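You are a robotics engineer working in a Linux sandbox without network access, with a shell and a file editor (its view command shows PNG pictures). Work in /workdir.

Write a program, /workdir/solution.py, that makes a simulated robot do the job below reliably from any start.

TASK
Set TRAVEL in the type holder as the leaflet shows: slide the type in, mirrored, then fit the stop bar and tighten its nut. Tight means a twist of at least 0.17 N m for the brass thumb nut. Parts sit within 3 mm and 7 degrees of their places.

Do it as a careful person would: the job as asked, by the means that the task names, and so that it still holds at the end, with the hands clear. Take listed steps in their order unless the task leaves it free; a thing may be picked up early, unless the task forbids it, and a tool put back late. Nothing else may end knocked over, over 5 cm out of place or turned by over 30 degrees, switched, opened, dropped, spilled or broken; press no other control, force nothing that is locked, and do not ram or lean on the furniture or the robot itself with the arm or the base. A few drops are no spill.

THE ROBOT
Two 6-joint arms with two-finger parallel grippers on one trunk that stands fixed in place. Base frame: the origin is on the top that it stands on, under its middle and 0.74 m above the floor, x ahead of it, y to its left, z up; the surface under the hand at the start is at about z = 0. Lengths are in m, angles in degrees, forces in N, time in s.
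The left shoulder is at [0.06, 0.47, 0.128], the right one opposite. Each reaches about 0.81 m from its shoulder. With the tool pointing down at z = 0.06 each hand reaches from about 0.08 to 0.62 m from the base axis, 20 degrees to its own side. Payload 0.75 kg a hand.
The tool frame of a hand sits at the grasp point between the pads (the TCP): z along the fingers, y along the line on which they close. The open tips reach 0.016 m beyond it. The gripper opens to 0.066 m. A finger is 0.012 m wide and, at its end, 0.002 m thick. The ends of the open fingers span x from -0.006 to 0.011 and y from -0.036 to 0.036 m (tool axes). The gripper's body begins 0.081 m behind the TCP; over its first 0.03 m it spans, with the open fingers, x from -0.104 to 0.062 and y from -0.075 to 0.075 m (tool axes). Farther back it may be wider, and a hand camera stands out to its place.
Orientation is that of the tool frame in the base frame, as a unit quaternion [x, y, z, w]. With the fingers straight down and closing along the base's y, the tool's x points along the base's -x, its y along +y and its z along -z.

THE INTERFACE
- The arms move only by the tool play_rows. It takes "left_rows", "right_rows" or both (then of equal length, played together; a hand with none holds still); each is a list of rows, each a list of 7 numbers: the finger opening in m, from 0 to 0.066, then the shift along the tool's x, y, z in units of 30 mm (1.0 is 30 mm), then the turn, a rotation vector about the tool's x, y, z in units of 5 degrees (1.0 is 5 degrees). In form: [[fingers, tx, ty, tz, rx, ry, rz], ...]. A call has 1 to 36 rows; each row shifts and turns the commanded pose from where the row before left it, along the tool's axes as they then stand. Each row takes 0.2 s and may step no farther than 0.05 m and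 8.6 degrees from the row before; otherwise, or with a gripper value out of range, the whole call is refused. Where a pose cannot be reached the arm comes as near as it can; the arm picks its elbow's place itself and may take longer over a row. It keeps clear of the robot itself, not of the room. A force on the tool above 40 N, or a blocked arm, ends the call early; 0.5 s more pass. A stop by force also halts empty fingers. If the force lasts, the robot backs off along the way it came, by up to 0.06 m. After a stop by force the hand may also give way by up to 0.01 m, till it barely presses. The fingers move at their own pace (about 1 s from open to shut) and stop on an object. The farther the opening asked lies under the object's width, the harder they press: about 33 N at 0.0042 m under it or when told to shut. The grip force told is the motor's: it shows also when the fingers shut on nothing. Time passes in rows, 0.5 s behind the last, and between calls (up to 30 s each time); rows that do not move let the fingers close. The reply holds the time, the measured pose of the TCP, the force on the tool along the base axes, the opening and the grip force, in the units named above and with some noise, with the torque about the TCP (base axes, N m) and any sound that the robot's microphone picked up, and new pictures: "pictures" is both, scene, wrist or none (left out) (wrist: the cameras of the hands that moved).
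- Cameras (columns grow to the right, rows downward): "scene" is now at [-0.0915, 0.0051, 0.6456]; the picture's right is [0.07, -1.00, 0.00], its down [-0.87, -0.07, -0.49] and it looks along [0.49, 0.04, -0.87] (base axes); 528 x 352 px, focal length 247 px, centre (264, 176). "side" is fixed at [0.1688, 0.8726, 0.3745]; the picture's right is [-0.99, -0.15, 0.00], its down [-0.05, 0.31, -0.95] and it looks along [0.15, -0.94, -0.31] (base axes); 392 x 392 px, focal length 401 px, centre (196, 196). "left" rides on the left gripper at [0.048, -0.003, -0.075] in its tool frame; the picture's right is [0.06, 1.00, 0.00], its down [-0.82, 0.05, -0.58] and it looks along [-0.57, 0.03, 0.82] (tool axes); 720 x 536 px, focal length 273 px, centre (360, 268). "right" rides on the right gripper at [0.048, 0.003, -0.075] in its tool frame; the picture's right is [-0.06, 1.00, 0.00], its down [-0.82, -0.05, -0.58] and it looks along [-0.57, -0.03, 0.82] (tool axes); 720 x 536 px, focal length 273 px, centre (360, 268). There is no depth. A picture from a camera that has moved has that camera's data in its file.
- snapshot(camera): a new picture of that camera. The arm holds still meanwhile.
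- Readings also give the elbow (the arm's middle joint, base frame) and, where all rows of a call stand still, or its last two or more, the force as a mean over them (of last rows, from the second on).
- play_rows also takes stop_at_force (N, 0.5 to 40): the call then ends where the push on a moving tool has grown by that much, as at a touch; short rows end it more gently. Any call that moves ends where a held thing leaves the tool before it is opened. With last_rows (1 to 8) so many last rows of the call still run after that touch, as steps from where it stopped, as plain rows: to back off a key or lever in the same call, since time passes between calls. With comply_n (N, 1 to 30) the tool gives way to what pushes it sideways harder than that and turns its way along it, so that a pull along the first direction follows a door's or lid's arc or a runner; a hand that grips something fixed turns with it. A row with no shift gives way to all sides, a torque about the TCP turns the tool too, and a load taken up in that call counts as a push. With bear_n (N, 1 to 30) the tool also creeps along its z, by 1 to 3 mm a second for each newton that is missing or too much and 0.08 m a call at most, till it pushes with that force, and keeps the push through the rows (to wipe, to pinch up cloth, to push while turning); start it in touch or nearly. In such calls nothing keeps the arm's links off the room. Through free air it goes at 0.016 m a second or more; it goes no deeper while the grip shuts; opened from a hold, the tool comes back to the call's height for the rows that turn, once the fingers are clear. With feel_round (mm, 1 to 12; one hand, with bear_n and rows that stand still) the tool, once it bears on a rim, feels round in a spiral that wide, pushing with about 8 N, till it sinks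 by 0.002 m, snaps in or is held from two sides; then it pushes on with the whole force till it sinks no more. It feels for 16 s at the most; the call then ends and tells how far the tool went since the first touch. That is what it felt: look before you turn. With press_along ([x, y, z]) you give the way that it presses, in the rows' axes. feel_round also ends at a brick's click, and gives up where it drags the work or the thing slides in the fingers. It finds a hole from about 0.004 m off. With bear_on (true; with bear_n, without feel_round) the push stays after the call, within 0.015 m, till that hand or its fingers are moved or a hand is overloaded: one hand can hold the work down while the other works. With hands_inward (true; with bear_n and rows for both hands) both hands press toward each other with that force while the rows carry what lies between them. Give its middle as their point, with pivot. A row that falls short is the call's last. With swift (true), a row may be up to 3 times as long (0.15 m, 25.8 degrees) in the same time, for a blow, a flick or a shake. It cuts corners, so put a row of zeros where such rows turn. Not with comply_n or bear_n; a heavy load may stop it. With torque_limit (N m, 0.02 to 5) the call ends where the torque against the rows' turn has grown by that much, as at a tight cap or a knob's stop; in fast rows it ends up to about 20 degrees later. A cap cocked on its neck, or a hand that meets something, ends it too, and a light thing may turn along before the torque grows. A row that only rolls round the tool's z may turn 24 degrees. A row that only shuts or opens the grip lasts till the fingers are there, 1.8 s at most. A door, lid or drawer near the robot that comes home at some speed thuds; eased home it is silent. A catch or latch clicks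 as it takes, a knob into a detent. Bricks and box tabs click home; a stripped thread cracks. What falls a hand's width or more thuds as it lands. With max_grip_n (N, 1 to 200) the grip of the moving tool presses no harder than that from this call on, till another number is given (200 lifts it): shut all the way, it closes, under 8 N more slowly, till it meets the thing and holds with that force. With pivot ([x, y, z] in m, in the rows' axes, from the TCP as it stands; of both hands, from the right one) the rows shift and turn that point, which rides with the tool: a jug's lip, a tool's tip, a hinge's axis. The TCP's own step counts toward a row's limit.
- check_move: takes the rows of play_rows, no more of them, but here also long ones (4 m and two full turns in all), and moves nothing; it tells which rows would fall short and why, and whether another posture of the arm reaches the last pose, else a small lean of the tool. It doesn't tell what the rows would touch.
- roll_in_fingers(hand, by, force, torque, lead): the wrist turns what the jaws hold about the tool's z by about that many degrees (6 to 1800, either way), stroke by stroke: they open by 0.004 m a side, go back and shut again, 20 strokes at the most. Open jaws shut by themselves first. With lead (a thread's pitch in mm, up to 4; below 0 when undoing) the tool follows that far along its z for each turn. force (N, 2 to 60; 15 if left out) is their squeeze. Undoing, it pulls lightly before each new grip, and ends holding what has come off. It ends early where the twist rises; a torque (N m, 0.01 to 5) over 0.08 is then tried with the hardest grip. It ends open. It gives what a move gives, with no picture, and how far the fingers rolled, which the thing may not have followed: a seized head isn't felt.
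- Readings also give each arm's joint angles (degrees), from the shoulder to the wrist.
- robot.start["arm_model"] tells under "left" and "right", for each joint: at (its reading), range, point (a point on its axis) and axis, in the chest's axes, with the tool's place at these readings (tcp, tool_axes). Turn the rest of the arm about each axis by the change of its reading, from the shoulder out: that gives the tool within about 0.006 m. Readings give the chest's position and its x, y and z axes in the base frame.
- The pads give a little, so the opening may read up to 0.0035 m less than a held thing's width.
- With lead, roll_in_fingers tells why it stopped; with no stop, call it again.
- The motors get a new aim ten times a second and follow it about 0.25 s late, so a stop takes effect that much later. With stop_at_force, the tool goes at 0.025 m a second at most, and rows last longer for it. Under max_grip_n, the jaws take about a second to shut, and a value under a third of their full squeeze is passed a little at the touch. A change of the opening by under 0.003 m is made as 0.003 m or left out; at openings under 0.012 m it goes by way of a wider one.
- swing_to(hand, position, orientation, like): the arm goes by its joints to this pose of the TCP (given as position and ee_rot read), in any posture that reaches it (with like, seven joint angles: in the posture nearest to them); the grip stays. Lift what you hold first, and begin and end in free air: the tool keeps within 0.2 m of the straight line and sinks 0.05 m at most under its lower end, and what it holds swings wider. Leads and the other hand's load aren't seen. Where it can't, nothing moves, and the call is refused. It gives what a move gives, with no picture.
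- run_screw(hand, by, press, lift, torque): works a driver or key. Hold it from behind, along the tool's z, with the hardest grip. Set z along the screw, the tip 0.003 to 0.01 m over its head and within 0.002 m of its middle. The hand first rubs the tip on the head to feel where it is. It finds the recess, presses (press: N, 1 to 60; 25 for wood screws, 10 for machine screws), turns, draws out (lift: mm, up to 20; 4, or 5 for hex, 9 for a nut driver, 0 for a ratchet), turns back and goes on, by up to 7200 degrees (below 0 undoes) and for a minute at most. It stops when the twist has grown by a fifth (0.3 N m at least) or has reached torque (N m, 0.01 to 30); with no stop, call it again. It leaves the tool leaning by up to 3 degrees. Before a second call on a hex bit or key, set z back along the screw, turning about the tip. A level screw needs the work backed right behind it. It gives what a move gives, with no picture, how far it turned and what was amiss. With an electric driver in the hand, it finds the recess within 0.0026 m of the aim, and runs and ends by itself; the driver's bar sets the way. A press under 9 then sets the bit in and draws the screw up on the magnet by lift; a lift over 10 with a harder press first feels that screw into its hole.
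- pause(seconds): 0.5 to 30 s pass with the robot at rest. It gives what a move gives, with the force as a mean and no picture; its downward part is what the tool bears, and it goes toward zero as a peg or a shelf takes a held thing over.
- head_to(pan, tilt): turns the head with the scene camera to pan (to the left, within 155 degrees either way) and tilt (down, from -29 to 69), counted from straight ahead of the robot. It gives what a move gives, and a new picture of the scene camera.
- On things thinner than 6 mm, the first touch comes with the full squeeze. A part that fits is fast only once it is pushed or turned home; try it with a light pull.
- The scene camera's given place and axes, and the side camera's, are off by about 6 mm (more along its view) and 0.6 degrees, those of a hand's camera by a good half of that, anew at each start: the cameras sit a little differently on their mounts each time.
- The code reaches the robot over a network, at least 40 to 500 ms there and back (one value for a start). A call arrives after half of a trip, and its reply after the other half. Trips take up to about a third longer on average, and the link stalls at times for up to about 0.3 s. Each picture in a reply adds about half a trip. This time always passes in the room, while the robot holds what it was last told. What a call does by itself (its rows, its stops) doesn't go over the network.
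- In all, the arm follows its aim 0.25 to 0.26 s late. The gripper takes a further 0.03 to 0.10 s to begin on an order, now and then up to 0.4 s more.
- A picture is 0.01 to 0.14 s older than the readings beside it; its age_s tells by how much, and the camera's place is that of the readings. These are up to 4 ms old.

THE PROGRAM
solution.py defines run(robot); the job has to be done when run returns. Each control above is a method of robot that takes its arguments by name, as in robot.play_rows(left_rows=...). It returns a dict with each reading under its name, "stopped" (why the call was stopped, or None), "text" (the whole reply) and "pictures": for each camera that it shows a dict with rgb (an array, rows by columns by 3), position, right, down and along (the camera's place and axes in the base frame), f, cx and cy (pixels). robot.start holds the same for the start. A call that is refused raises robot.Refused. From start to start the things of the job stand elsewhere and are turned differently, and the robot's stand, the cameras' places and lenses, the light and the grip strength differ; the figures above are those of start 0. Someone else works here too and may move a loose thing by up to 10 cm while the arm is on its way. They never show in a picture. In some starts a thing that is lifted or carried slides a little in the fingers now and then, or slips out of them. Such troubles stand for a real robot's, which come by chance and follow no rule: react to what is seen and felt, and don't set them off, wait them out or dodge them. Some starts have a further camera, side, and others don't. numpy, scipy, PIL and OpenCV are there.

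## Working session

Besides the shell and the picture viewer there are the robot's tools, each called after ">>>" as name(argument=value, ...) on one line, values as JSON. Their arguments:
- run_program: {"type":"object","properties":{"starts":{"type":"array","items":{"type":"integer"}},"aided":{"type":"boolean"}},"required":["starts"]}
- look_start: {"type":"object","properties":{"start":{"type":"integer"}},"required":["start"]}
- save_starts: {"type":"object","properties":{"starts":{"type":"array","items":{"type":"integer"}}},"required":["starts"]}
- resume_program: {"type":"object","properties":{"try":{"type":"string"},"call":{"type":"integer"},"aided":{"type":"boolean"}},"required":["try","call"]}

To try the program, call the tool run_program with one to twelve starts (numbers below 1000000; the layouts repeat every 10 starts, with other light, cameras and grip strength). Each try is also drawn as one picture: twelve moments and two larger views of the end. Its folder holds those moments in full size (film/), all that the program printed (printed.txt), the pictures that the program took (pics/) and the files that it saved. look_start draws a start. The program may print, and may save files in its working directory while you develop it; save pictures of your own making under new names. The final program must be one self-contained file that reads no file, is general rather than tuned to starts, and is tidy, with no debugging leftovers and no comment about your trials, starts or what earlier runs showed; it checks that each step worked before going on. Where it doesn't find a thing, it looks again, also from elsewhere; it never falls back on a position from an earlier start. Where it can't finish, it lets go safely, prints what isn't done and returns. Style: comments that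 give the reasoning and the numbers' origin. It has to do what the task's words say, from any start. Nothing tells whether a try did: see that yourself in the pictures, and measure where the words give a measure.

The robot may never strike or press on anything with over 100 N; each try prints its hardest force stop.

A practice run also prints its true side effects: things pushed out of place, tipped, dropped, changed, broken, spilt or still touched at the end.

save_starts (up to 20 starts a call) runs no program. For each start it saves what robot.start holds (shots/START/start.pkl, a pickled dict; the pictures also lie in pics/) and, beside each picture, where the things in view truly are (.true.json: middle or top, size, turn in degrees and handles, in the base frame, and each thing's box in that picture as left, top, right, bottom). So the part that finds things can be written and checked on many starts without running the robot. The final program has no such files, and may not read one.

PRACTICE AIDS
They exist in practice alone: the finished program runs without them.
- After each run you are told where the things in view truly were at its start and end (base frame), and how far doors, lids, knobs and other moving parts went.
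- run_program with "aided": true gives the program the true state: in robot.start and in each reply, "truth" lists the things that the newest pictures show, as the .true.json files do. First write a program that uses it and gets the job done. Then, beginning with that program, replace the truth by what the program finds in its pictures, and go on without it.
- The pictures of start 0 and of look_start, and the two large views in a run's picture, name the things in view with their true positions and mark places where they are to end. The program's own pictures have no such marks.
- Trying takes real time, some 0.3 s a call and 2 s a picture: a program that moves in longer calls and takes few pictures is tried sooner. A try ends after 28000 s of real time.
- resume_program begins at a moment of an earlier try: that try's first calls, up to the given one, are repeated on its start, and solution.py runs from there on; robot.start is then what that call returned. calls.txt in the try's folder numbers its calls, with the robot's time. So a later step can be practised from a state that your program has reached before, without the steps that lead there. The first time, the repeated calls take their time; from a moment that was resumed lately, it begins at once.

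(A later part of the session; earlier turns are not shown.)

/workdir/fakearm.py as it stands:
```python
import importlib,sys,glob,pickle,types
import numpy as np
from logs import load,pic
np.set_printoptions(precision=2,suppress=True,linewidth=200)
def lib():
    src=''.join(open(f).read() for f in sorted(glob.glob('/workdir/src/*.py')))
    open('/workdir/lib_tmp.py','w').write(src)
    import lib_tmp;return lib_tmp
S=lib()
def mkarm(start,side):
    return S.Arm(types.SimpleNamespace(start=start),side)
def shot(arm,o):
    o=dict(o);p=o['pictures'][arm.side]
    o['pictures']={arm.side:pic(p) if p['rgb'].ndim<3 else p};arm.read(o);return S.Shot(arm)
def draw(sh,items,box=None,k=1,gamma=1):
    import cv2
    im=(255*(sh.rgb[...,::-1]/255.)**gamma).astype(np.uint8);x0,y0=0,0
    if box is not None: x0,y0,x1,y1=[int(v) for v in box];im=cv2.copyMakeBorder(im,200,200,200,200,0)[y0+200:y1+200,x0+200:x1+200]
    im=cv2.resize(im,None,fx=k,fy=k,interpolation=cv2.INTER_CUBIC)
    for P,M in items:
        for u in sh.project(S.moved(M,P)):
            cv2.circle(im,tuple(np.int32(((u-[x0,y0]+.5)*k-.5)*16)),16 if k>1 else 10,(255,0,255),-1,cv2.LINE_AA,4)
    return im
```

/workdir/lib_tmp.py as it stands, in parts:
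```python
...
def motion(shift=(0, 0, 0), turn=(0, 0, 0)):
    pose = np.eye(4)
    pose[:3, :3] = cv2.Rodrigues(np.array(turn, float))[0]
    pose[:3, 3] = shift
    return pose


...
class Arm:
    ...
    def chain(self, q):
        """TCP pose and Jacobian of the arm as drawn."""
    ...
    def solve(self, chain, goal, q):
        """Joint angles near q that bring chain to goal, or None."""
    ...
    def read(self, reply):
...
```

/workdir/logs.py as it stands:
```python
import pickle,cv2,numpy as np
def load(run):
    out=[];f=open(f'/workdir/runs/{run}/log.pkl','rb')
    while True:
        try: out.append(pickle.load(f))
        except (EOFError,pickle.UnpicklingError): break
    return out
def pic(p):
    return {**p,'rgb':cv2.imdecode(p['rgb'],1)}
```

View /workdir/v/a.png

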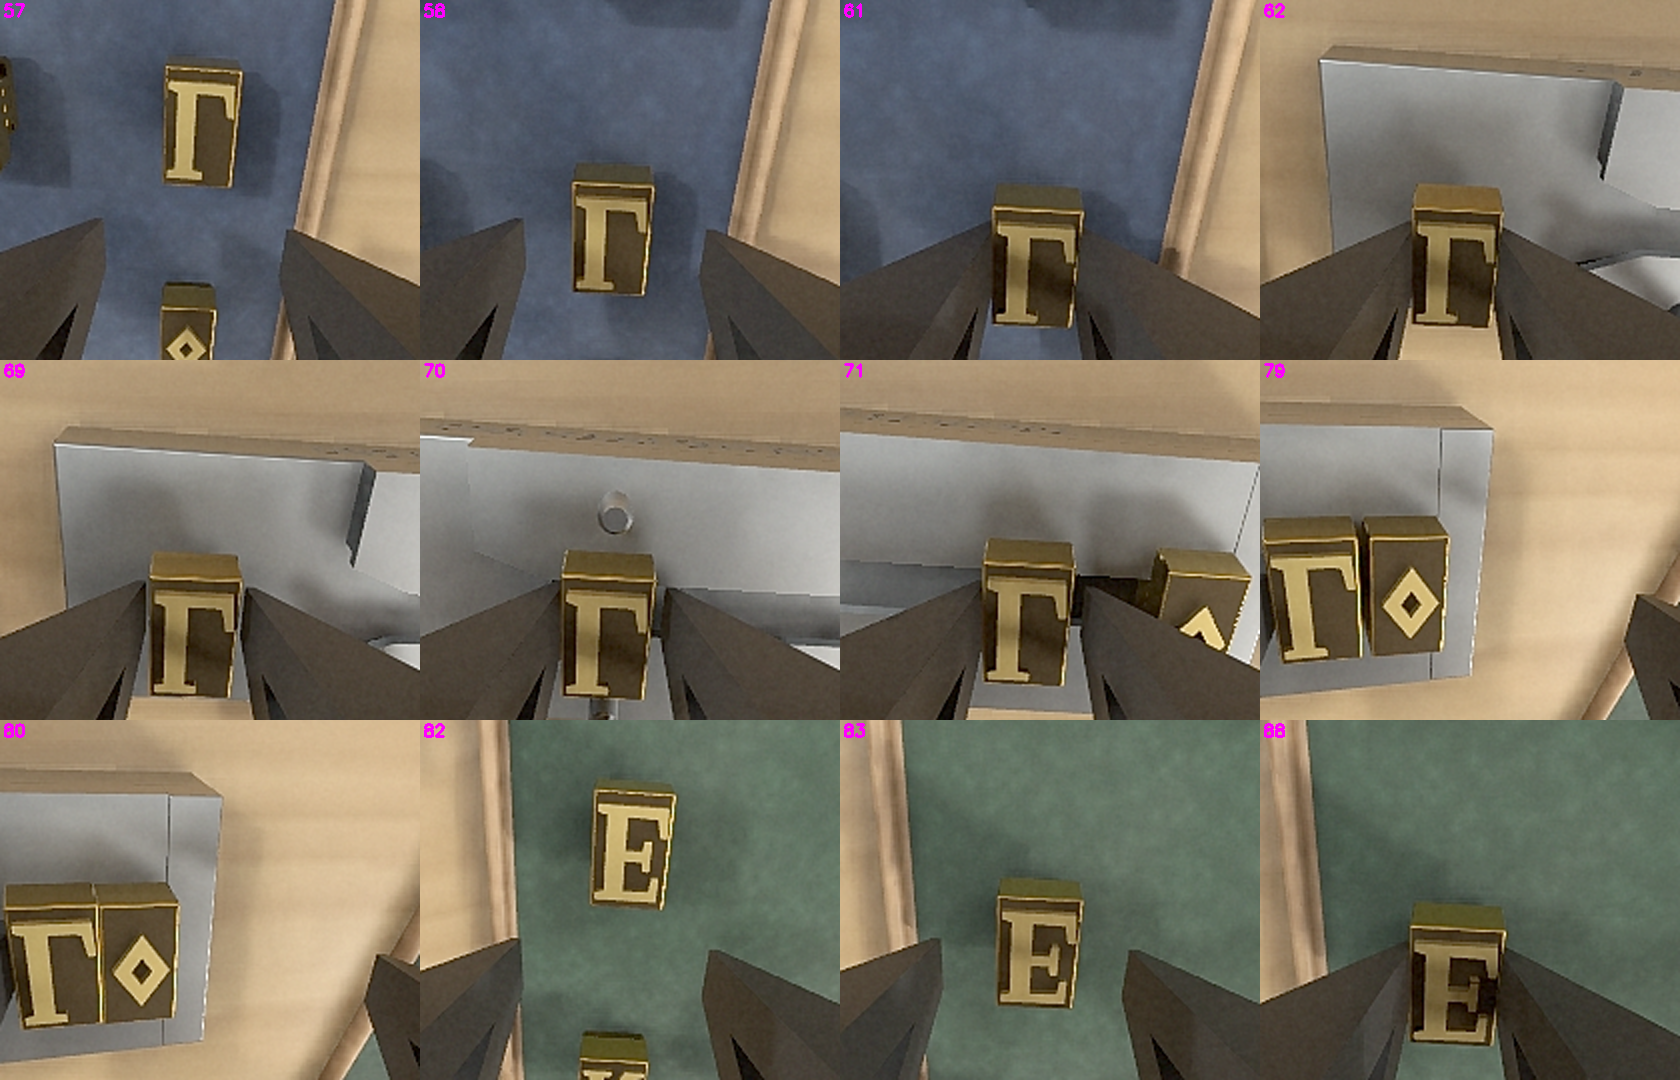

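```bash
cd /workdir && cat > lag.py <<'E'
from fakearm import *
def lagdata(run,side):
    L=load(run);a=mkarm(L[0][2],side);cmd=a.chain(a.q)[0];aim=a.q.copy();out=[];way=np.zeros(6)
    for i,(n,kw,o,t) in enumerate(L):
        if not i:continue
        rows=kw.get(side+'_rows');q0=a.q.copy();aims=[aim]
        if rows:
            for r in rows:
                cmd=cmd@S.motion(np.array(r[1:4])*30,np.radians(np.array(r[4:])*5));aim=a.solve(a.chain,cmd,aim);aims.append(aim)
        a.read(o)
        if rows and(o['stopped'] or 'out of reach' in o['text']): cmd=a.chain(a.q)[0];aim=a.q.copy();continue
        if rows: out.append(dict(i=i,n=len(rows),q0=q0,q=a.q.copy(),aims=np.array(aims),J=a.chain(a.q)[1],w=a.width,t=o['time'],f=o[side+'_contact_force']))
    return out
if __name__=='__main__':
    D=lagdata('008_start3','left')
    for d in D[18:]:
        print('%3d %2d'%(d['i'],d['n']),'lag',' '.join('%5.2f'%v for v in np.degrees(d['q']-d['aims'][-1])),'| dq',' '.join('%6.2f'%v for v in np.degrees(d['q']-d['q0'])),'| daim',' '.join('%6.2f'%v for v in np.degrees(d['aims'][-1]-d['aims'][0])[:3]),'| lever %4.0f %4.0f'%tuple(d['J'][2,1:3]))
E
python lag.py
```

```text
 31  1 lag  0.50  0.62 -0.45  0.54  0.01  0.26 | dq  -0.11   0.04   0.05  -0.01  -0.22  -0.55 | daim  -0.71  -0.59   0.14 | lever -284 -229
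 32  1 lag  0.51  0.73 -0.55  0.52 -0.03  0.16 | dq  -0.04   0.01   0.01  -0.00  -0.03  -0.16 | daim  -0.05  -0.10   0.12 | lever -284 -229
 33  1 lag  0.24  0.63 -0.45  0.53 -0.04 -0.44 | dq  -0.26  -0.17   0.21   0.00  -0.04   0.09 | daim   0.01  -0.07   0.11 | lever -283 -229
 34  1 lag -0.30 -0.07 -0.42  0.56  0.06 -0.30 | dq   0.17  -0.02   0.05   0.04   0.32   0.14 | daim   0.70   0.68   0.02 | lever -281 -228
 35  1 lag -0.13 -0.01 -0.39  0.73  0.03 -0.22 | dq   0.21   0.09   0.04   0.12  -0.37  -0.55 | daim   0.04   0.04   0.01 | lever -282 -228
 36  5 lag -0.05  0.08 -0.45  0.44  0.14  0.16 | dq   0.08   0.10  -0.06  -0.29   0.11   0.38 | daim   0.00   0.00   0.00 | lever -282 -228
 37 24 lag -0.34 -0.10 -0.68 -0.43  0.52  0.22 | dq  47.89  28.83 -46.90  -1.06  17.76  57.87 | daim  48.18  29.01 -46.68 | lever -472 -279
 38  4 lag -0.33  0.04 -0.70 -0.78  0.47  0.68 | dq   0.01   0.59   0.46   0.72  -0.65  -1.27 | daim  -0.00   0.45   0.48 | lever -470 -275
 39  2 lag -0.34  0.79 -0.31 -0.58  0.26 -0.06 | dq   0.00  -0.02  -0.01   0.56   0.08  -0.23 | daim   0.01  -0.76  -0.39 | lever -470 -275
 40  2 lag -0.36  0.91 -0.15 -0.47  0.00 -0.27 | dq  -0.03   0.01  -0.00   0.14  -0.20  -0.08 | daim   0.00  -0.11  -0.16 | lever -471 -276
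 41  2 lag -0.31  0.99 -0.01 -0.10  0.29 -0.44 | dq   0.04   0.01   0.01  -0.06   0.49   0.06 | daim  -0.01  -0.08  -0.13 | lever -469 -274
 42  2 lag -0.25  1.05  0.02 -0.45  0.33 -0.22 | dq   0.10  -0.00  -0.09  -0.35  -0.25   0.36 | daim   0.04  -0.07  -0.12 | lever -470 -275
 43  3 lag  0.34  0.07 -0.67 -0.59  0.58  0.24 | dq  -0.04   0.13  -0.05   0.48  -0.34  -0.00 | daim  -0.64   1.12   0.65 | lever -472 -276
 44  4 lag  0.33  0.10 -0.67 -0.52  0.44  0.32 | dq  -0.01   0.03   0.00   0.07  -0.13   0.08 | daim   0.00   0.00   0.00 | lever -472 -276
 45 11 lag  0.32  1.43 -0.89 -0.25  0.43  0.35 | dq  -4.23  -6.85  11.87  -0.28  -4.86  -3.60 | daim  -4.22  -8.18  12.09 | lever -430 -264
 46 24 lag  0.15  0.83 -0.64  0.06  0.15 -0.00 | dq -14.67 -15.10  22.24   0.31  -7.68 -14.95 | daim -14.50 -14.50  21.99 | lever -340 -246
 47  4 lag  0.24  0.92  0.39 -0.20  0.15  0.00 | dq  -0.03  -1.85  -0.81   0.11   3.07  -0.17 | daim  -0.11  -1.93  -1.85 | lever -337 -252
 48  8 lag -0.37 -0.02 -0.90  0.06  0.39 -0.09 | dq   5.12   5.53  -5.08 -12.48   9.42  11.61 | daim   5.73   6.47  -3.78 | lever -332 -220
 49  3 lag  0.11  0.02 -0.74  0.00  0.09 -0.03 | dq  -0.22   0.01   0.93  -0.37  -0.53  -0.57 | daim  -0.71  -0.03   0.77 | lever -328 -216
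 50  1 lag -0.53 -0.04 -0.17 -0.04  0.03 -0.39 | dq  -0.04  -0.04   0.11  -0.06   0.35   0.07 | daim   0.61   0.01  -0.47 | lever -326 -214
 51  2 lag -0.23 -0.07  0.02 -0.49  0.15 -0.11 | dq   0.39  -0.01   0.02   0.00   0.16   0.38 | daim   0.09   0.02  -0.16 | lever -326 -214
 52  2 lag  0.11 -0.09  0.16 -0.23  0.05  0.31 | dq  -0.28   0.00  -0.01   0.31  -0.35   0.06 | daim  -0.62   0.02  -0.15 | lever -327 -215
 53  1 lag -0.44 -0.11  0.19  0.13  0.13  0.11 | dq  -0.02   0.00  -0.11  -0.17   0.40  -0.34 | daim   0.52   0.02  -0.15 | lever -326 -214
 54  7 lag  0.39  0.99 -1.01  0.17  0.42  0.28 | dq  -2.03  -1.71   1.94  -0.58  -1.21  -1.70 | daim  -2.86  -2.81   3.14 | lever -321 -217
 55  3 lag  0.32  0.86 -0.73  0.12  0.24  0.20 | dq  -0.22  -0.22   0.40  -0.07  -0.23  -0.14 | daim  -0.15  -0.09   0.12 | lever -319 -217
 56  2 lag -0.38 -0.32  0.41 -0.20 -0.05 -0.25 | dq   0.52   0.28  -0.10   0.29   0.26   0.48 | daim   1.22   1.45  -1.25 | lever -318 -214
 57 20 lag -0.41  0.09 -0.68 -0.74  0.43  0.17 | dq  28.93  24.51 -43.30  12.16   8.56  21.49 | daim  28.96  24.10 -42.20 | lever -503 -289
 58  4 lag -0.30  1.13 -0.86 -0.77  0.39 -0.05 | dq   1.50  -0.02   3.72   0.39  -3.49   1.08 | daim   1.40  -1.06   3.89 | lever -496 -283
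 59  4 lag  0.24  0.15 -0.96 -0.78  0.67  0.14 | dq  -0.00   0.91   0.79   0.01  -1.80   0.18 | daim  -0.55   1.89   0.89 | lever -497 -280
 60  1 lag  0.33  1.17 -1.00 -0.83  0.77  0.47 | dq  -0.01   0.02   0.00  -0.00  -0.02  -0.01 | daim  -0.10  -1.00   0.04 | lever -497 -280
 61  5 lag  0.31  1.14 -0.95 -0.83  0.76  0.33 | dq  -0.02  -0.04   0.05   0.00  -0.01  -0.13 | daim   0.00   0.00   0.00 | lever -497 -280
 62 13 lag  0.10  0.22 -0.96 -0.29  0.42 -0.08 | dq -14.69  -5.76   6.85  -0.46  -1.16 -12.86 | daim -14.48  -4.84   6.86 | lever -472 -278
 63  2 lag -0.59 -0.28 -0.31 -0.20  0.10 -0.07 | dq   0.18   0.70  -0.10  -0.29   0.48   0.53 | daim   0.87   1.20  -0.76 | lever -470 -273
 64  2 lag -0.44  0.63 -0.04 -0.35  0.28  0.27 | dq   0.24   0.01  -0.03  -0.20   0.31  -0.03 | daim   0.09  -0.90  -0.29 | lever -469 -272
 65  2 lag  0.26  0.63  0.19 -0.65  0.07  0.33 | dq   0.02  -0.06   0.04   0.23  -0.53  -0.06 | daim  -0.68  -0.05  -0.19 | lever -471 -274
 66  2 lag  0.10  0.70  0.03 -0.00  0.39 -0.03 | dq  -0.24   0.05  -0.34   0.12   0.75  -0.43 | daim  -0.08  -0.02  -0.18 | lever -470 -273
 67  1 lag -0.41  0.75 -0.03 -0.26  0.73  0.04 | dq   0.19   0.01  -0.08  -0.38   0.00   0.45 | daim   0.70  -0.04  -0.03 | lever -471 -273
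 68  3 lag  0.25 -0.23 -0.87 -0.47  0.76  0.10 | dq  -0.01   0.16   0.08   0.32  -0.73  -0.23 | daim  -0.67   1.15   0.92 | lever -473 -274
 69  4 lag  0.21  0.25 -1.09 -0.35  0.97  0.14 | dq  -0.04   0.48  -0.22   0.11   0.22   0.03 | daim   0.00   0.00   0.00 | lever -472 -272
 70 11 lag  0.30  1.45 -1.03 -0.39  0.50  0.48 | dq  -4.61  -7.69  13.22   0.89  -6.45  -4.77 | daim  -4.69  -8.90  13.15 | lever -430 -262
 71 21 lag  0.17  0.83 -0.69  0.02  0.30  0.43 | dq -12.62 -13.70  20.32  -0.05  -7.00 -12.49 | daim -12.48 -13.09  19.97 | lever -347 -245
 72  4 lag  0.23  1.00  0.18 -0.36  0.30  0.13 | dq   0.06  -1.46  -1.07  -0.17   3.00  -0.05 | daim  -0.01  -1.62  -1.94 | lever -346 -251
 73  8 lag -0.34 -0.12 -0.98  0.16  0.44 -0.21 | dq   4.89   5.16  -5.24 -11.48   9.91  10.15 | daim   5.46   6.29  -4.08 | lever -340 -220
 74  3 lag  0.21  0.76 -0.61  0.13  0.10 -0.02 | dq  -0.25  -0.07   1.19  -0.43  -0.28   0.23 | daim  -0.80  -0.96   0.83 | lever -334 -214
 75  2 lag -0.40 -0.08  0.11  0.07  0.21  0.16 | dq   0.03   0.06  -0.05  -0.05   0.39  -0.10 | daim   0.64   0.90  -0.78 | lever -333 -213
 76  3 lag -0.26 -0.03  0.13 -0.17  0.40  0.19 | dq   0.13   0.08  -0.26  -0.28  -0.02   0.02 | daim  -0.01   0.02  -0.28 | lever -335 -214
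 77  2 lag  0.21  0.90  0.08 -0.18  0.47  0.18 | dq  -0.13  -0.00  -0.18   0.65   0.05  -0.02 | daim  -0.60  -0.93  -0.13 | lever -335 -215
 78  1 lag  0.26  0.90  0.11  0.21  0.27  0.25 | dq   0.04  -0.06  -0.01  -0.21  -0.23   0.04 | daim  -0.02  -0.07  -0.05 | lever -336 -216
 79  8 lag  0.35  0.90 -0.77  0.21  0.16  0.40 | dq  -2.25  -2.09   2.62  -0.64  -1.38  -1.73 | daim  -2.34  -2.08   3.50 | lever -328 -218
 80  3 lag  0.35  0.74 -0.44  0.09 -0.14  0.34 | dq  -0.11  -0.25   0.45  -0.14  -0.15  -0.11 | daim  -0.11  -0.09   0.13 | lever -326 -217
 81  3 lag -0.36 -0.34  0.44 -0.15 -0.20 -0.16 | dq   0.55   0.42  -0.48   0.30   0.31   0.25 | daim   1.26   1.50  -1.36 | lever -327 -216
 82 10 lag  0.41 -0.26 -0.53  0.19  0.02  0.39 | dq -26.63 -18.40  18.29  12.56 -10.54 -49.80 | daim -27.39 -18.47  19.27 | lever -265 -250
 83  4 lag  0.52 -0.12 -0.40  0.58  0.01  0.11 | dq  -0.31  -0.03   4.03  -0.27  -3.30  -0.74 | daim  -0.42  -0.18   3.89 | lever -250 -235
 84  4 lag  0.46  0.09 -0.86  0.42  0.39 -0.26 | dq  -0.05   3.09   0.77  -0.26  -2.92   0.23 | daim   0.01   2.88   1.23 | lever -250 -219
 85  2 lag  0.37  0.82 -0.69  0.40  0.31 -0.34 | dq  -0.10  -0.48   0.37   0.40  -0.28   0.11 | daim  -0.01  -1.20   0.21 | lever -249 -221
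 86  2 lag  0.03  0.77 -0.71  0.42  0.24 -0.19 | dq   0.29  -0.44   0.01  -0.40  -0.10   0.20 | daim   0.63  -0.38   0.02 | lever -251 -224
 87  1 lag  0.60  0.42 -0.44  0.33 -0.04  0.31 | dq  -0.10  -0.46   0.28   0.22  -0.31  -0.02 | daim  -0.67  -0.12   0.02 | lever -250 -226
 88  5 lag  0.46  0.39 -0.39  0.51  0.03 -0.06 | dq  -0.14  -0.02   0.05   0.18   0.07  -0.37 | daim   0.00   0.00   0.00 | lever -250 -226
```

```bash
cd /workdir && cat > lag2.py <<'E'
from lag import *
def samples(D):
    out=[]
    for d in D:
        A=np.degrees(d['aims']);q=np.degrees(d['q']);q0=np.degrees(d['q0']);way=np.zeros(6)
        for j in range(6):
            da=np.diff(A[:,j]);k=np.nonzero(np.abs(da)>.01)[0]
            if not len(k):continue
            s=np.sign(da[k[-1]]);run=0;i=len(da)-1
            while i>=0 and da[i]*s>-.02: run+=da[i]*s;i-=1
            if run>2 or (i<0 and (q[j]-q0[j])*s>.15): way[j]=s
        out.append((q,way,q-A[-1],d['J'][2],d['n']))
    return out
if __name__=='__main__':
  SS=[samples(lagdata(*a)) for a in(('008_start3','left'),('006_start28','left'),('006_start28','right'),('008_start3','right'))]
  for Z in SS:
    for j in range(6):
        r=[]
        for s in(1,-1):
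            X=np.array([[1,-z[3][1]/100-3.5,np.sin(np.radians(z[0][5])),np.cos(np.radians(z[0][5]))] for z in Z if z[1][j]==s]);y=np.array([z[2][j] for z in Z if z[1][j]==s])
            if len(y)<7: r.append('');continue
            c=np.linalg.solve(X.T@X+np.diag([0,.3,.3,.3]),X.T@y);r.append(f'{c} sd {y.std():.2f}->{(y-X@c).std():.2f} n{len(y)}')
        print(j,*r,sep=' | ')
    print()
  L=load('008_start3');print(np.std([o['right_joint angles'] for n,k,o,t in L[35:]],0),L[40][2]['left_ee_rot'],L[40][2]['left_position'])
E
python lag2.py
```

```text
0 | [-0.3  -0.07  0.01  0.02] sd 0.12->0.11 n25 | [ 0.16 -0.03 -0.02  0.15] sd 0.13->0.11 n20
1 | [-0.12  0.06  0.01  0.03] sd 0.16->0.15 n26 | [0.83 0.43 0.01 0.18] sd 0.29->0.13 n18
2 | [-0.9  -0.08  0.08  0.23] sd 0.21->0.18 n26 | [ 0.44 -0.11 -0.13 -0.15] sd 0.20->0.12 n13
3 | [-0.05 -0.27 -0.29  0.08] sd 0.35->0.06 n16 | [-0.01 -0.3   0.04  0.11] sd 0.26->0.12 n19
4 | [0.1  0.13 0.   0.03] sd 0.16->0.12 n18 | [ 0.15  0.19 -0.    0.14] sd 0.24->0.20 n38
5 | [-0.24  0.15 -0.03  0.05] sd 0.22->0.19 n25 | [ 0.27  0.09 -0.02 -0.07] sd 0.20->0.19 n23

0 | [-0.5  -0.02  0.02  0.19] sd 0.29->0.27 n19 | [ 0.03 -0.16 -0.07  0.16] sd 0.29->0.26 n30
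1 | [ 0.02  0.24 -0.02 -0.17] sd 0.34->0.23 n23 | [ 1.    0.54 -0.05 -0.29] sd 0.39->0.23 n23
2 | [-0.3  -0.05 -0.01 -0.04] sd 0.24->0.24 n30 | [ 0.44  0.06 -0.17 -0.05] sd 0.22->0.20 n14
3 | [-0.53 -0.3  -0.02 -0.13] sd 0.47->0.36 n18 | [-0.23  0.03 -0.05  0.01] sd 0.17->0.17 n9
4 | [ 0.16  0.14 -0.06 -0.07] sd 0.32->0.30 n18 | [ 0.14 -0.05  0.14  0.08] sd 0.26->0.24 n17
5 | [-0.11 -0.05  0.05 -0.15] sd 0.40->0.39 n27 | [ 0.53  0.12 -0.07  0.49] sd 0.44->0.41 n23

0 | [ 0.01 -0.11 -0.07 -0.  ] sd 0.16->0.14 n28 | [0.15 0.03 0.09 0.28] sd 0.12->0.09 n14
1 | [ 0.05  0.15  0.07 -0.06] sd 0.16->0.13 n35 | [ 1.25  0.4  -0.2   0.06] sd 0.27->0.08 n10
2 | [-0.14 -0.31  0.3  -0.01] sd 0.27->0.13 n10 | [ 0.86 -0.13  0.02  0.01] sd 0.20->0.18 n34
3 | [-1.51  0.5   0.16 -0.85] sd 0.56->0.42 n16 | [-1.21  0.15  0.2   0.07] sd 0.15->0.10 n11
4 | [-0.15  0.14  0.1  -0.08] sd 0.22->0.19 n36 | [ 0.44 -0.05 -0.12  0.17] sd 0.19->0.11 n11
5 | [ 0.61 -0.27 -0.28  0.07] sd 0.30->0.24 n25 | [ 1.32 -0.77 -0.61  0.38] sd 0.52->0.42 n25

0 | [ 0.12 -0.11 -0.11 -0.04] sd 0.13->0.11 n7 | 
1 | [ 0.07  0.27  0.22 -0.3 ] sd 0.27->0.16 n8 | 
2 |  | 
3 |  | 
4 | [-0.13  0.23  0.23 -0.29] sd 0.29->0.16 n7 | 
5 |  | 

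[0.02 0.09 0.   0.02 0.07 0.05 0.14] [-0.009, 1.0, 0.007, 0.016] [0.3323, 0.086, 0.0422]
```

```bash
cd /workdir && ls && cat build.sh && wc -l src/*.py && cat src/10_base.py src/20_arm.py
```

```text
__pycache__
an1.py
an2.pkl
an2.py
an3.py
an3b.py
an4.py
an5.py
an6.py
ba0.py
build.sh
exp
fakearm.py
g1.py
g2.py
gl.pkl
hf.py
kin.py
lag.py
lag2.py
lib_tmp.py
logs.py
mont.py
pics
po.pkl
runs
shots
show.py
solution.py
src
start0
summ.py
t1.py
t10.py
t11.py
t12.py
t2.py
t3.py
t4.py
t5.py
t6.py
t7.py
t8.py
t9.py
v
#!/bin/bash
# usage: build.sh [dev files...]
cd /workdir; cat src/*.py "$@" > solution.py; python -m py_compile solution.py && wc -l solution.py
   60 src/10_base.py
  202 src/20_arm.py
  167 src/30_edges.py
  133 src/40_models.py
  153 src/50_parts.py
  185 src/60_job.py
  900 total
import cv2
import numpy as np
from scipy.ndimage import map_coordinates
from scipy.spatial.transform import Rotation


class Trouble(Exception):
    """A step did not work; the text says what was seen."""


# ---------------------------------------------------------------- geometry
# Poses are 4 x 4 matrices. Lengths are in mm and angles in degrees, except
# joint angles and rotation vectors, which are in radians.

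inv = np.linalg.inv
norm = np.linalg.norm


def motion(shift=(0, 0, 0), turn=(0, 0, 0)):
    pose = np.eye(4)
    pose[:3, :3] = cv2.Rodrigues(np.array(turn, float))[0]
    pose[:3, 3] = shift
    return pose


def at(x=0.0, y=0.0, z=0.0, yaw=0.0):
    return motion((x, y, z), (0, 0, np.radians(yaw)))


def down(x=0.0, y=0.0, z=0.0, yaw=0.0, lean=0.0):
    """Fingertips at a point, pointing down and, by lean, forward along the yaw."""
    return at(x, y, z, yaw) @ motion(turn=(0, np.radians(180 - lean), 0))


def moved(pose, points):
    return np.asarray(points, float) @ pose[:3, :3].T + pose[:3, 3]


def turn_of(pose):
    return Rotation.from_matrix(pose[:3, :3]).as_rotvec()


def gap(pose, goal):
    """Shift and turn, along the base axes, that take pose to goal."""
    return np.r_[goal[:3, 3] - pose[:3, 3], turn_of(goal @ inv(pose))]


def yaw_of(pose):
    """Heading, read off the y axis, which a leaning tool keeps level."""
    return np.degrees(np.arctan2(-pose[0, 1], pose[1, 1]))


def tilt_of(pose):
    return np.degrees(np.arccos(np.clip(pose[2, 2], -1, 1)))


def wrapped(angle, period=360):
    return (angle + period / 2) % period - period / 2


# -------------------------------------------------------------------- arms

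TIP = np.array([3.0, 0, 16])    # the middle between the fingertips, from the TCP
OPEN = 66.0
JOINTS = [0, 1, 3, 4, 5, 6]     # the third joint of the readings is a dummy

# What the readings do not show, and how large it may be: an offset of each joint,
# sag of four joints per mm of lever, a shift of the arm and the camera's seat.
OFFSET, SAG, SHIFT, SEAT = slice(0, 6), slice(6, 10), slice(10, 13), slice(13, 19)
SAGGING = [1, 2, 3, 4]
ERROR_SIGMA = np.r_[np.radians([1, 0.7, 1, 3, 3, 3]), [1.5e-5] * 4, [3] * 3,
                    [3] * 3, [np.radians(0.3)] * 3]

# The cameras' seats as the task gives them, moved from the TCP to the fingertips.
CAMERA_SEAT = {
    "left": motion((48, -3, -75) - TIP, np.radians([-28.09, -26.46, 83.61])),
    "right": motion((48, 3, -75) - TIP, np.radians([-26.87, -28.54, 90.21])),
}

# A moving joint trails its aim by a friction lag around a sag. These are typical
# values from the readings; both are learnt anew while the arm moves.
TYPICAL_SAG = np.radians([0, 0.7, -0.2, 0, 0.3, 0])
TYPICAL_FRICTION = np.radians([0.35, 0.7, 0.5, 0.3, 0.25, 0.3])


class Arm:
    """One arm, steered by the true pose of the point between its fingertips."""

    def __init__(self, robot, side):
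        self.robot, self.side = robot, side
        model = robot.start["arm_model"][side]
        chest = np.array(robot.start["chest position"])
        self.zero = np.radians(model["at"])[JOINTS]
        self.limits = np.radians(model["range"])[JOINTS]
        self.points = 1000 * (np.array(model["point"])[JOINTS] + chest)
        axes = np.array(model["axis"])[JOINTS]
        self.axes = axes / norm(axes, axis=1)[:, None]
        turn = Rotation.from_matrix(np.array(model["tool_axes"]).T).as_rotvec()
        self.zero_pose = motion(1000 * (model["tcp"] + chest), turn)
        self.error = np.zeros(len(ERROR_SIGMA))
        self.frame = np.eye(4)      # takes this arm's base frame to the one that both arms share
        self.read(robot.start)
        self.aim = self.q.copy()
        self.opening = self.width
        self.way = np.zeros(6)      # the side of each joint's dead band that the aim is on
        self.slack = np.c_[TYPICAL_SAG, TYPICAL_FRICTION]
        self.slack_doubt = np.tile(np.diag(np.radians([0.4, 0.25]) ** 2), (6, 1, 1))

    def chain(self, q):
        """TCP pose and Jacobian of the arm as drawn."""
        link, axes, points = np.eye(4), [], []
        for axis, point, angle in zip(self.axes, self.points, q - self.zero):
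            axes.append(link[:3, :3] @ axis)
            points.append(moved(link, point))
            step = motion(turn=axis * angle)
            step[:3, 3] = point - step[:3, :3] @ point
            link = link @ step
        pose = link @ self.zero_pose
        return pose, np.vstack([np.cross(axes, pose[:3, 3] - np.array(points)).T, np.array(axes).T])

    def true_chain(self, q, error=None):
        """Fingertip pose and Jacobian with the hidden errors allowed for."""
        error = self.error if error is None else error
        bent = q + error[OFFSET]
        bent[SAGGING] -= error[SAG] * self.chain(q)[1][2, SAGGING]
        pose, jacobian = self.chain(bent)
        jacobian[:3] += np.cross(jacobian[3:].T, pose[:3, :3] @ TIP).T
        return self.frame @ motion(error[SHIFT]) @ pose @ motion(TIP), jacobian

    def seat(self, error=None):
        seat = (self.error if error is None else error)[SEAT]
        return motion(seat[:3]) @ CAMERA_SEAT[self.side] @ motion(turn=seat[3:])

    @property
    def pose(self):
        return self.true_chain(self.q)[0]

    def solve(self, chain, goal, q):
        """Joint angles near q that bring chain to goal, or None."""
        weight = np.r_[1, 1, 1, 200, 200, 200]      # the hand is some 200 mm long
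        for _ in range(40):
            pose, jacobian = chain(q)
            miss, jacobian = gap(pose, goal) * weight, jacobian * weight[:, None]
            if norm(miss) < 0.02:
                return q
            step = np.linalg.solve(jacobian.T @ jacobian + np.eye(6), jacobian.T @ miss)
            q = q + step * min(1, 0.3 / np.abs(step).max())
        return None

    def joints_for(self, goal, q=None):
        """Joint angles for a true pose, well inside the limits, or None."""
        q = self.solve(self.true_chain, goal, self.q if q is None else q)
        if q is None:
            return None
        q = np.r_[q[:5], wrapped(q[5], 2 * np.pi)]
        margin = np.radians([4, 4, 20, 4, 4, 4])    # a stretched elbow is soft and wayward
        return q if np.all((q > self.limits[:, 0] + margin) & (q < self.limits[:, 1] - margin)) else None

    def read(self, reply):
        turn = Rotation.from_quat(reply[self.side + "_ee_rot"]).as_rotvec()
        pose = motion(1000 * np.array(reply[self.side + "_position"]), turn)
        coarse = np.radians(reply[self.side + "_joint angles"])[JOINTS]
        fine = self.solve(self.chain, pose, coarse)     # the pose is told with more digits
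        self.q = coarse if fine is None else fine
        self.width = 1000 * reply[self.side + "_width"]
        self.reply = reply

    def learn_slack(self, before):
        """One Kalman step for the sag and friction of each joint that moved."""
        for j, (travel, lag) in enumerate(zip(self.q - before, self.q - self.aim)):
            sag, friction = self.slack[j]
            doubt = self.slack_doubt[j] + np.diag([(0.02 * travel) ** 2 + 1e-6, (0.004 * travel) ** 2])
            if abs(travel) > np.radians(0.15) or abs(lag - sag) > friction:
                seen = np.array([1, -np.sign(travel) if abs(travel) > np.radians(0.15) else np.sign(lag - sag)])
                gain = doubt @ seen / (seen @ doubt @ seen + np.radians(0.1) ** 2)
                self.slack[j] += gain * (lag - seen @ self.slack[j])
                self.slack[j, 1] = np.clip(self.slack[j, 1], np.radians(0.1), np.radians(2))
                doubt = doubt - np.outer(gain, seen @ doubt)
            self.slack_doubt[j] = doubt

    def play(self, aims, rest=1, picture=False, **options):
        """Run through joint aims; the rows are the steps between their TCP poses."""
        opening = float(np.clip(self.opening, 0, OPEN)) / 1000
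        rows, last = [], self.chain(self.aim)[0]
        for aim in aims:
            pose = self.chain(aim)[0]
            step = inv(last) @ pose
            rows.append([opening, *(step[:3, 3] / 30).tolist(), *(np.degrees(turn_of(step)) / 5).tolist()])
            last = pose
        rows += [[opening, 0, 0, 0, 0, 0, 0]] * rest
        for first in range(0, len(rows), 36):
            pictures = "wrist" if picture and first + 36 >= len(rows) else "none"
            self.read(self.robot.play_rows(**{self.side + "_rows": rows[first:first + 36]},
                                           pictures=pictures, **options))
            if self.reply["stopped"] or "out of reach" in self.reply["text"]:
                self.aim, self.way = self.q.copy(), np.zeros(6)
                return False
        if len(aims):
            self.aim = aims[-1]
        return True

    def plan(self, start, goal, q, pace):
        """Joint angles along a straight line that eases in and out, or None."""
        def heading(pose):
            # The wrist cannot roll through the direction that faces the shoulder.
            away = np.degrees(np.arctan2(*(pose[1::-1, 3] - self.points[0, 1::-1])))
            return away + wrapped(yaw_of(pose) - away)

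        yaws = heading(start), heading(goal)
        first, last = (motion(turn=turn_of(at(yaw=-yaw) @ pose)) for yaw, pose in zip(yaws, (start, goal)))
        tilt = turn_of(inv(first) @ last)
        shift = goal[:3, 3] - start[:3, 3]
        # Easing makes the middle rows 1.57 times the mean; 8.6 degrees a row is the limit.
        count = int(max(norm(shift) / pace, np.hypot(yaws[1] - yaws[0], np.degrees(norm(tilt))) / 4.5)) + 1
        path = []
        for part in (1 - np.cos(np.pi * np.arange(1, count + 1) / count)) / 2:
            pose = at(*(start[:3, 3] + part * shift), yaws[0] + part * (yaws[1] - yaws[0]))
            q = self.joints_for(pose @ first @ motion(turn=part * tilt), q)
            if q is None:
                return None
            path.append(q)
        return path

    def move(self, *goals, pace=20, touching=False, **options):
        """Go through true poses, at a mean of pace mm a row. Each joint's aim leads by its
        lag, so that the hand follows the line even where a joint turns back."""
        start, path = self.pose, [self.q]
        for goal in goals:
            leg = self.plan(start, goal, path[-1], pace)
            if leg is None:
                raise Trouble("the %s hand cannot reach %s" % (self.side, np.round(goal[:3, 3])))
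            start, path = goal, path + leg
        aims, held, way = [], self.q.copy(), self.way.copy()
        for q in path[1:]:
            moves = np.abs(q - held) > np.radians(0.03)
            way[moves], held[moves] = np.sign(q - held)[moves], q[moves]
            aims.append(held - self.slack[:, 0] + way * self.slack[:, 1])
        before, self.way = self.q, way
        if not self.play(aims, **options):
            raise Trouble("the %s arm was stopped: %s" % (self.side, self.reply["stopped"] or "out of reach"))
        if not touching:
            self.learn_slack(before)

    def settle(self, goal, within=0.5, tries=5):
        """Correct until the fingertips are that near to goal; tells how near they got."""
        for _ in range(tries):
            miss = gap(self.pose, goal)
            if norm(miss[:3]) < within and np.degrees(norm(miss[3:])) < 0.3 + within / 2:
                break
            self.move(goal, pace=2, rest=0)
        return norm(gap(self.pose, goal)[:3])

    def set_fingers(self, opening, rest=4, **options):
        self.opening = opening
        self.play([], rest=rest, **options)

    def look(self):
        if self.side not in self.reply["pictures"]:
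            self.read(self.robot.snapshot(camera=self.side))
        return Shot(self)
```

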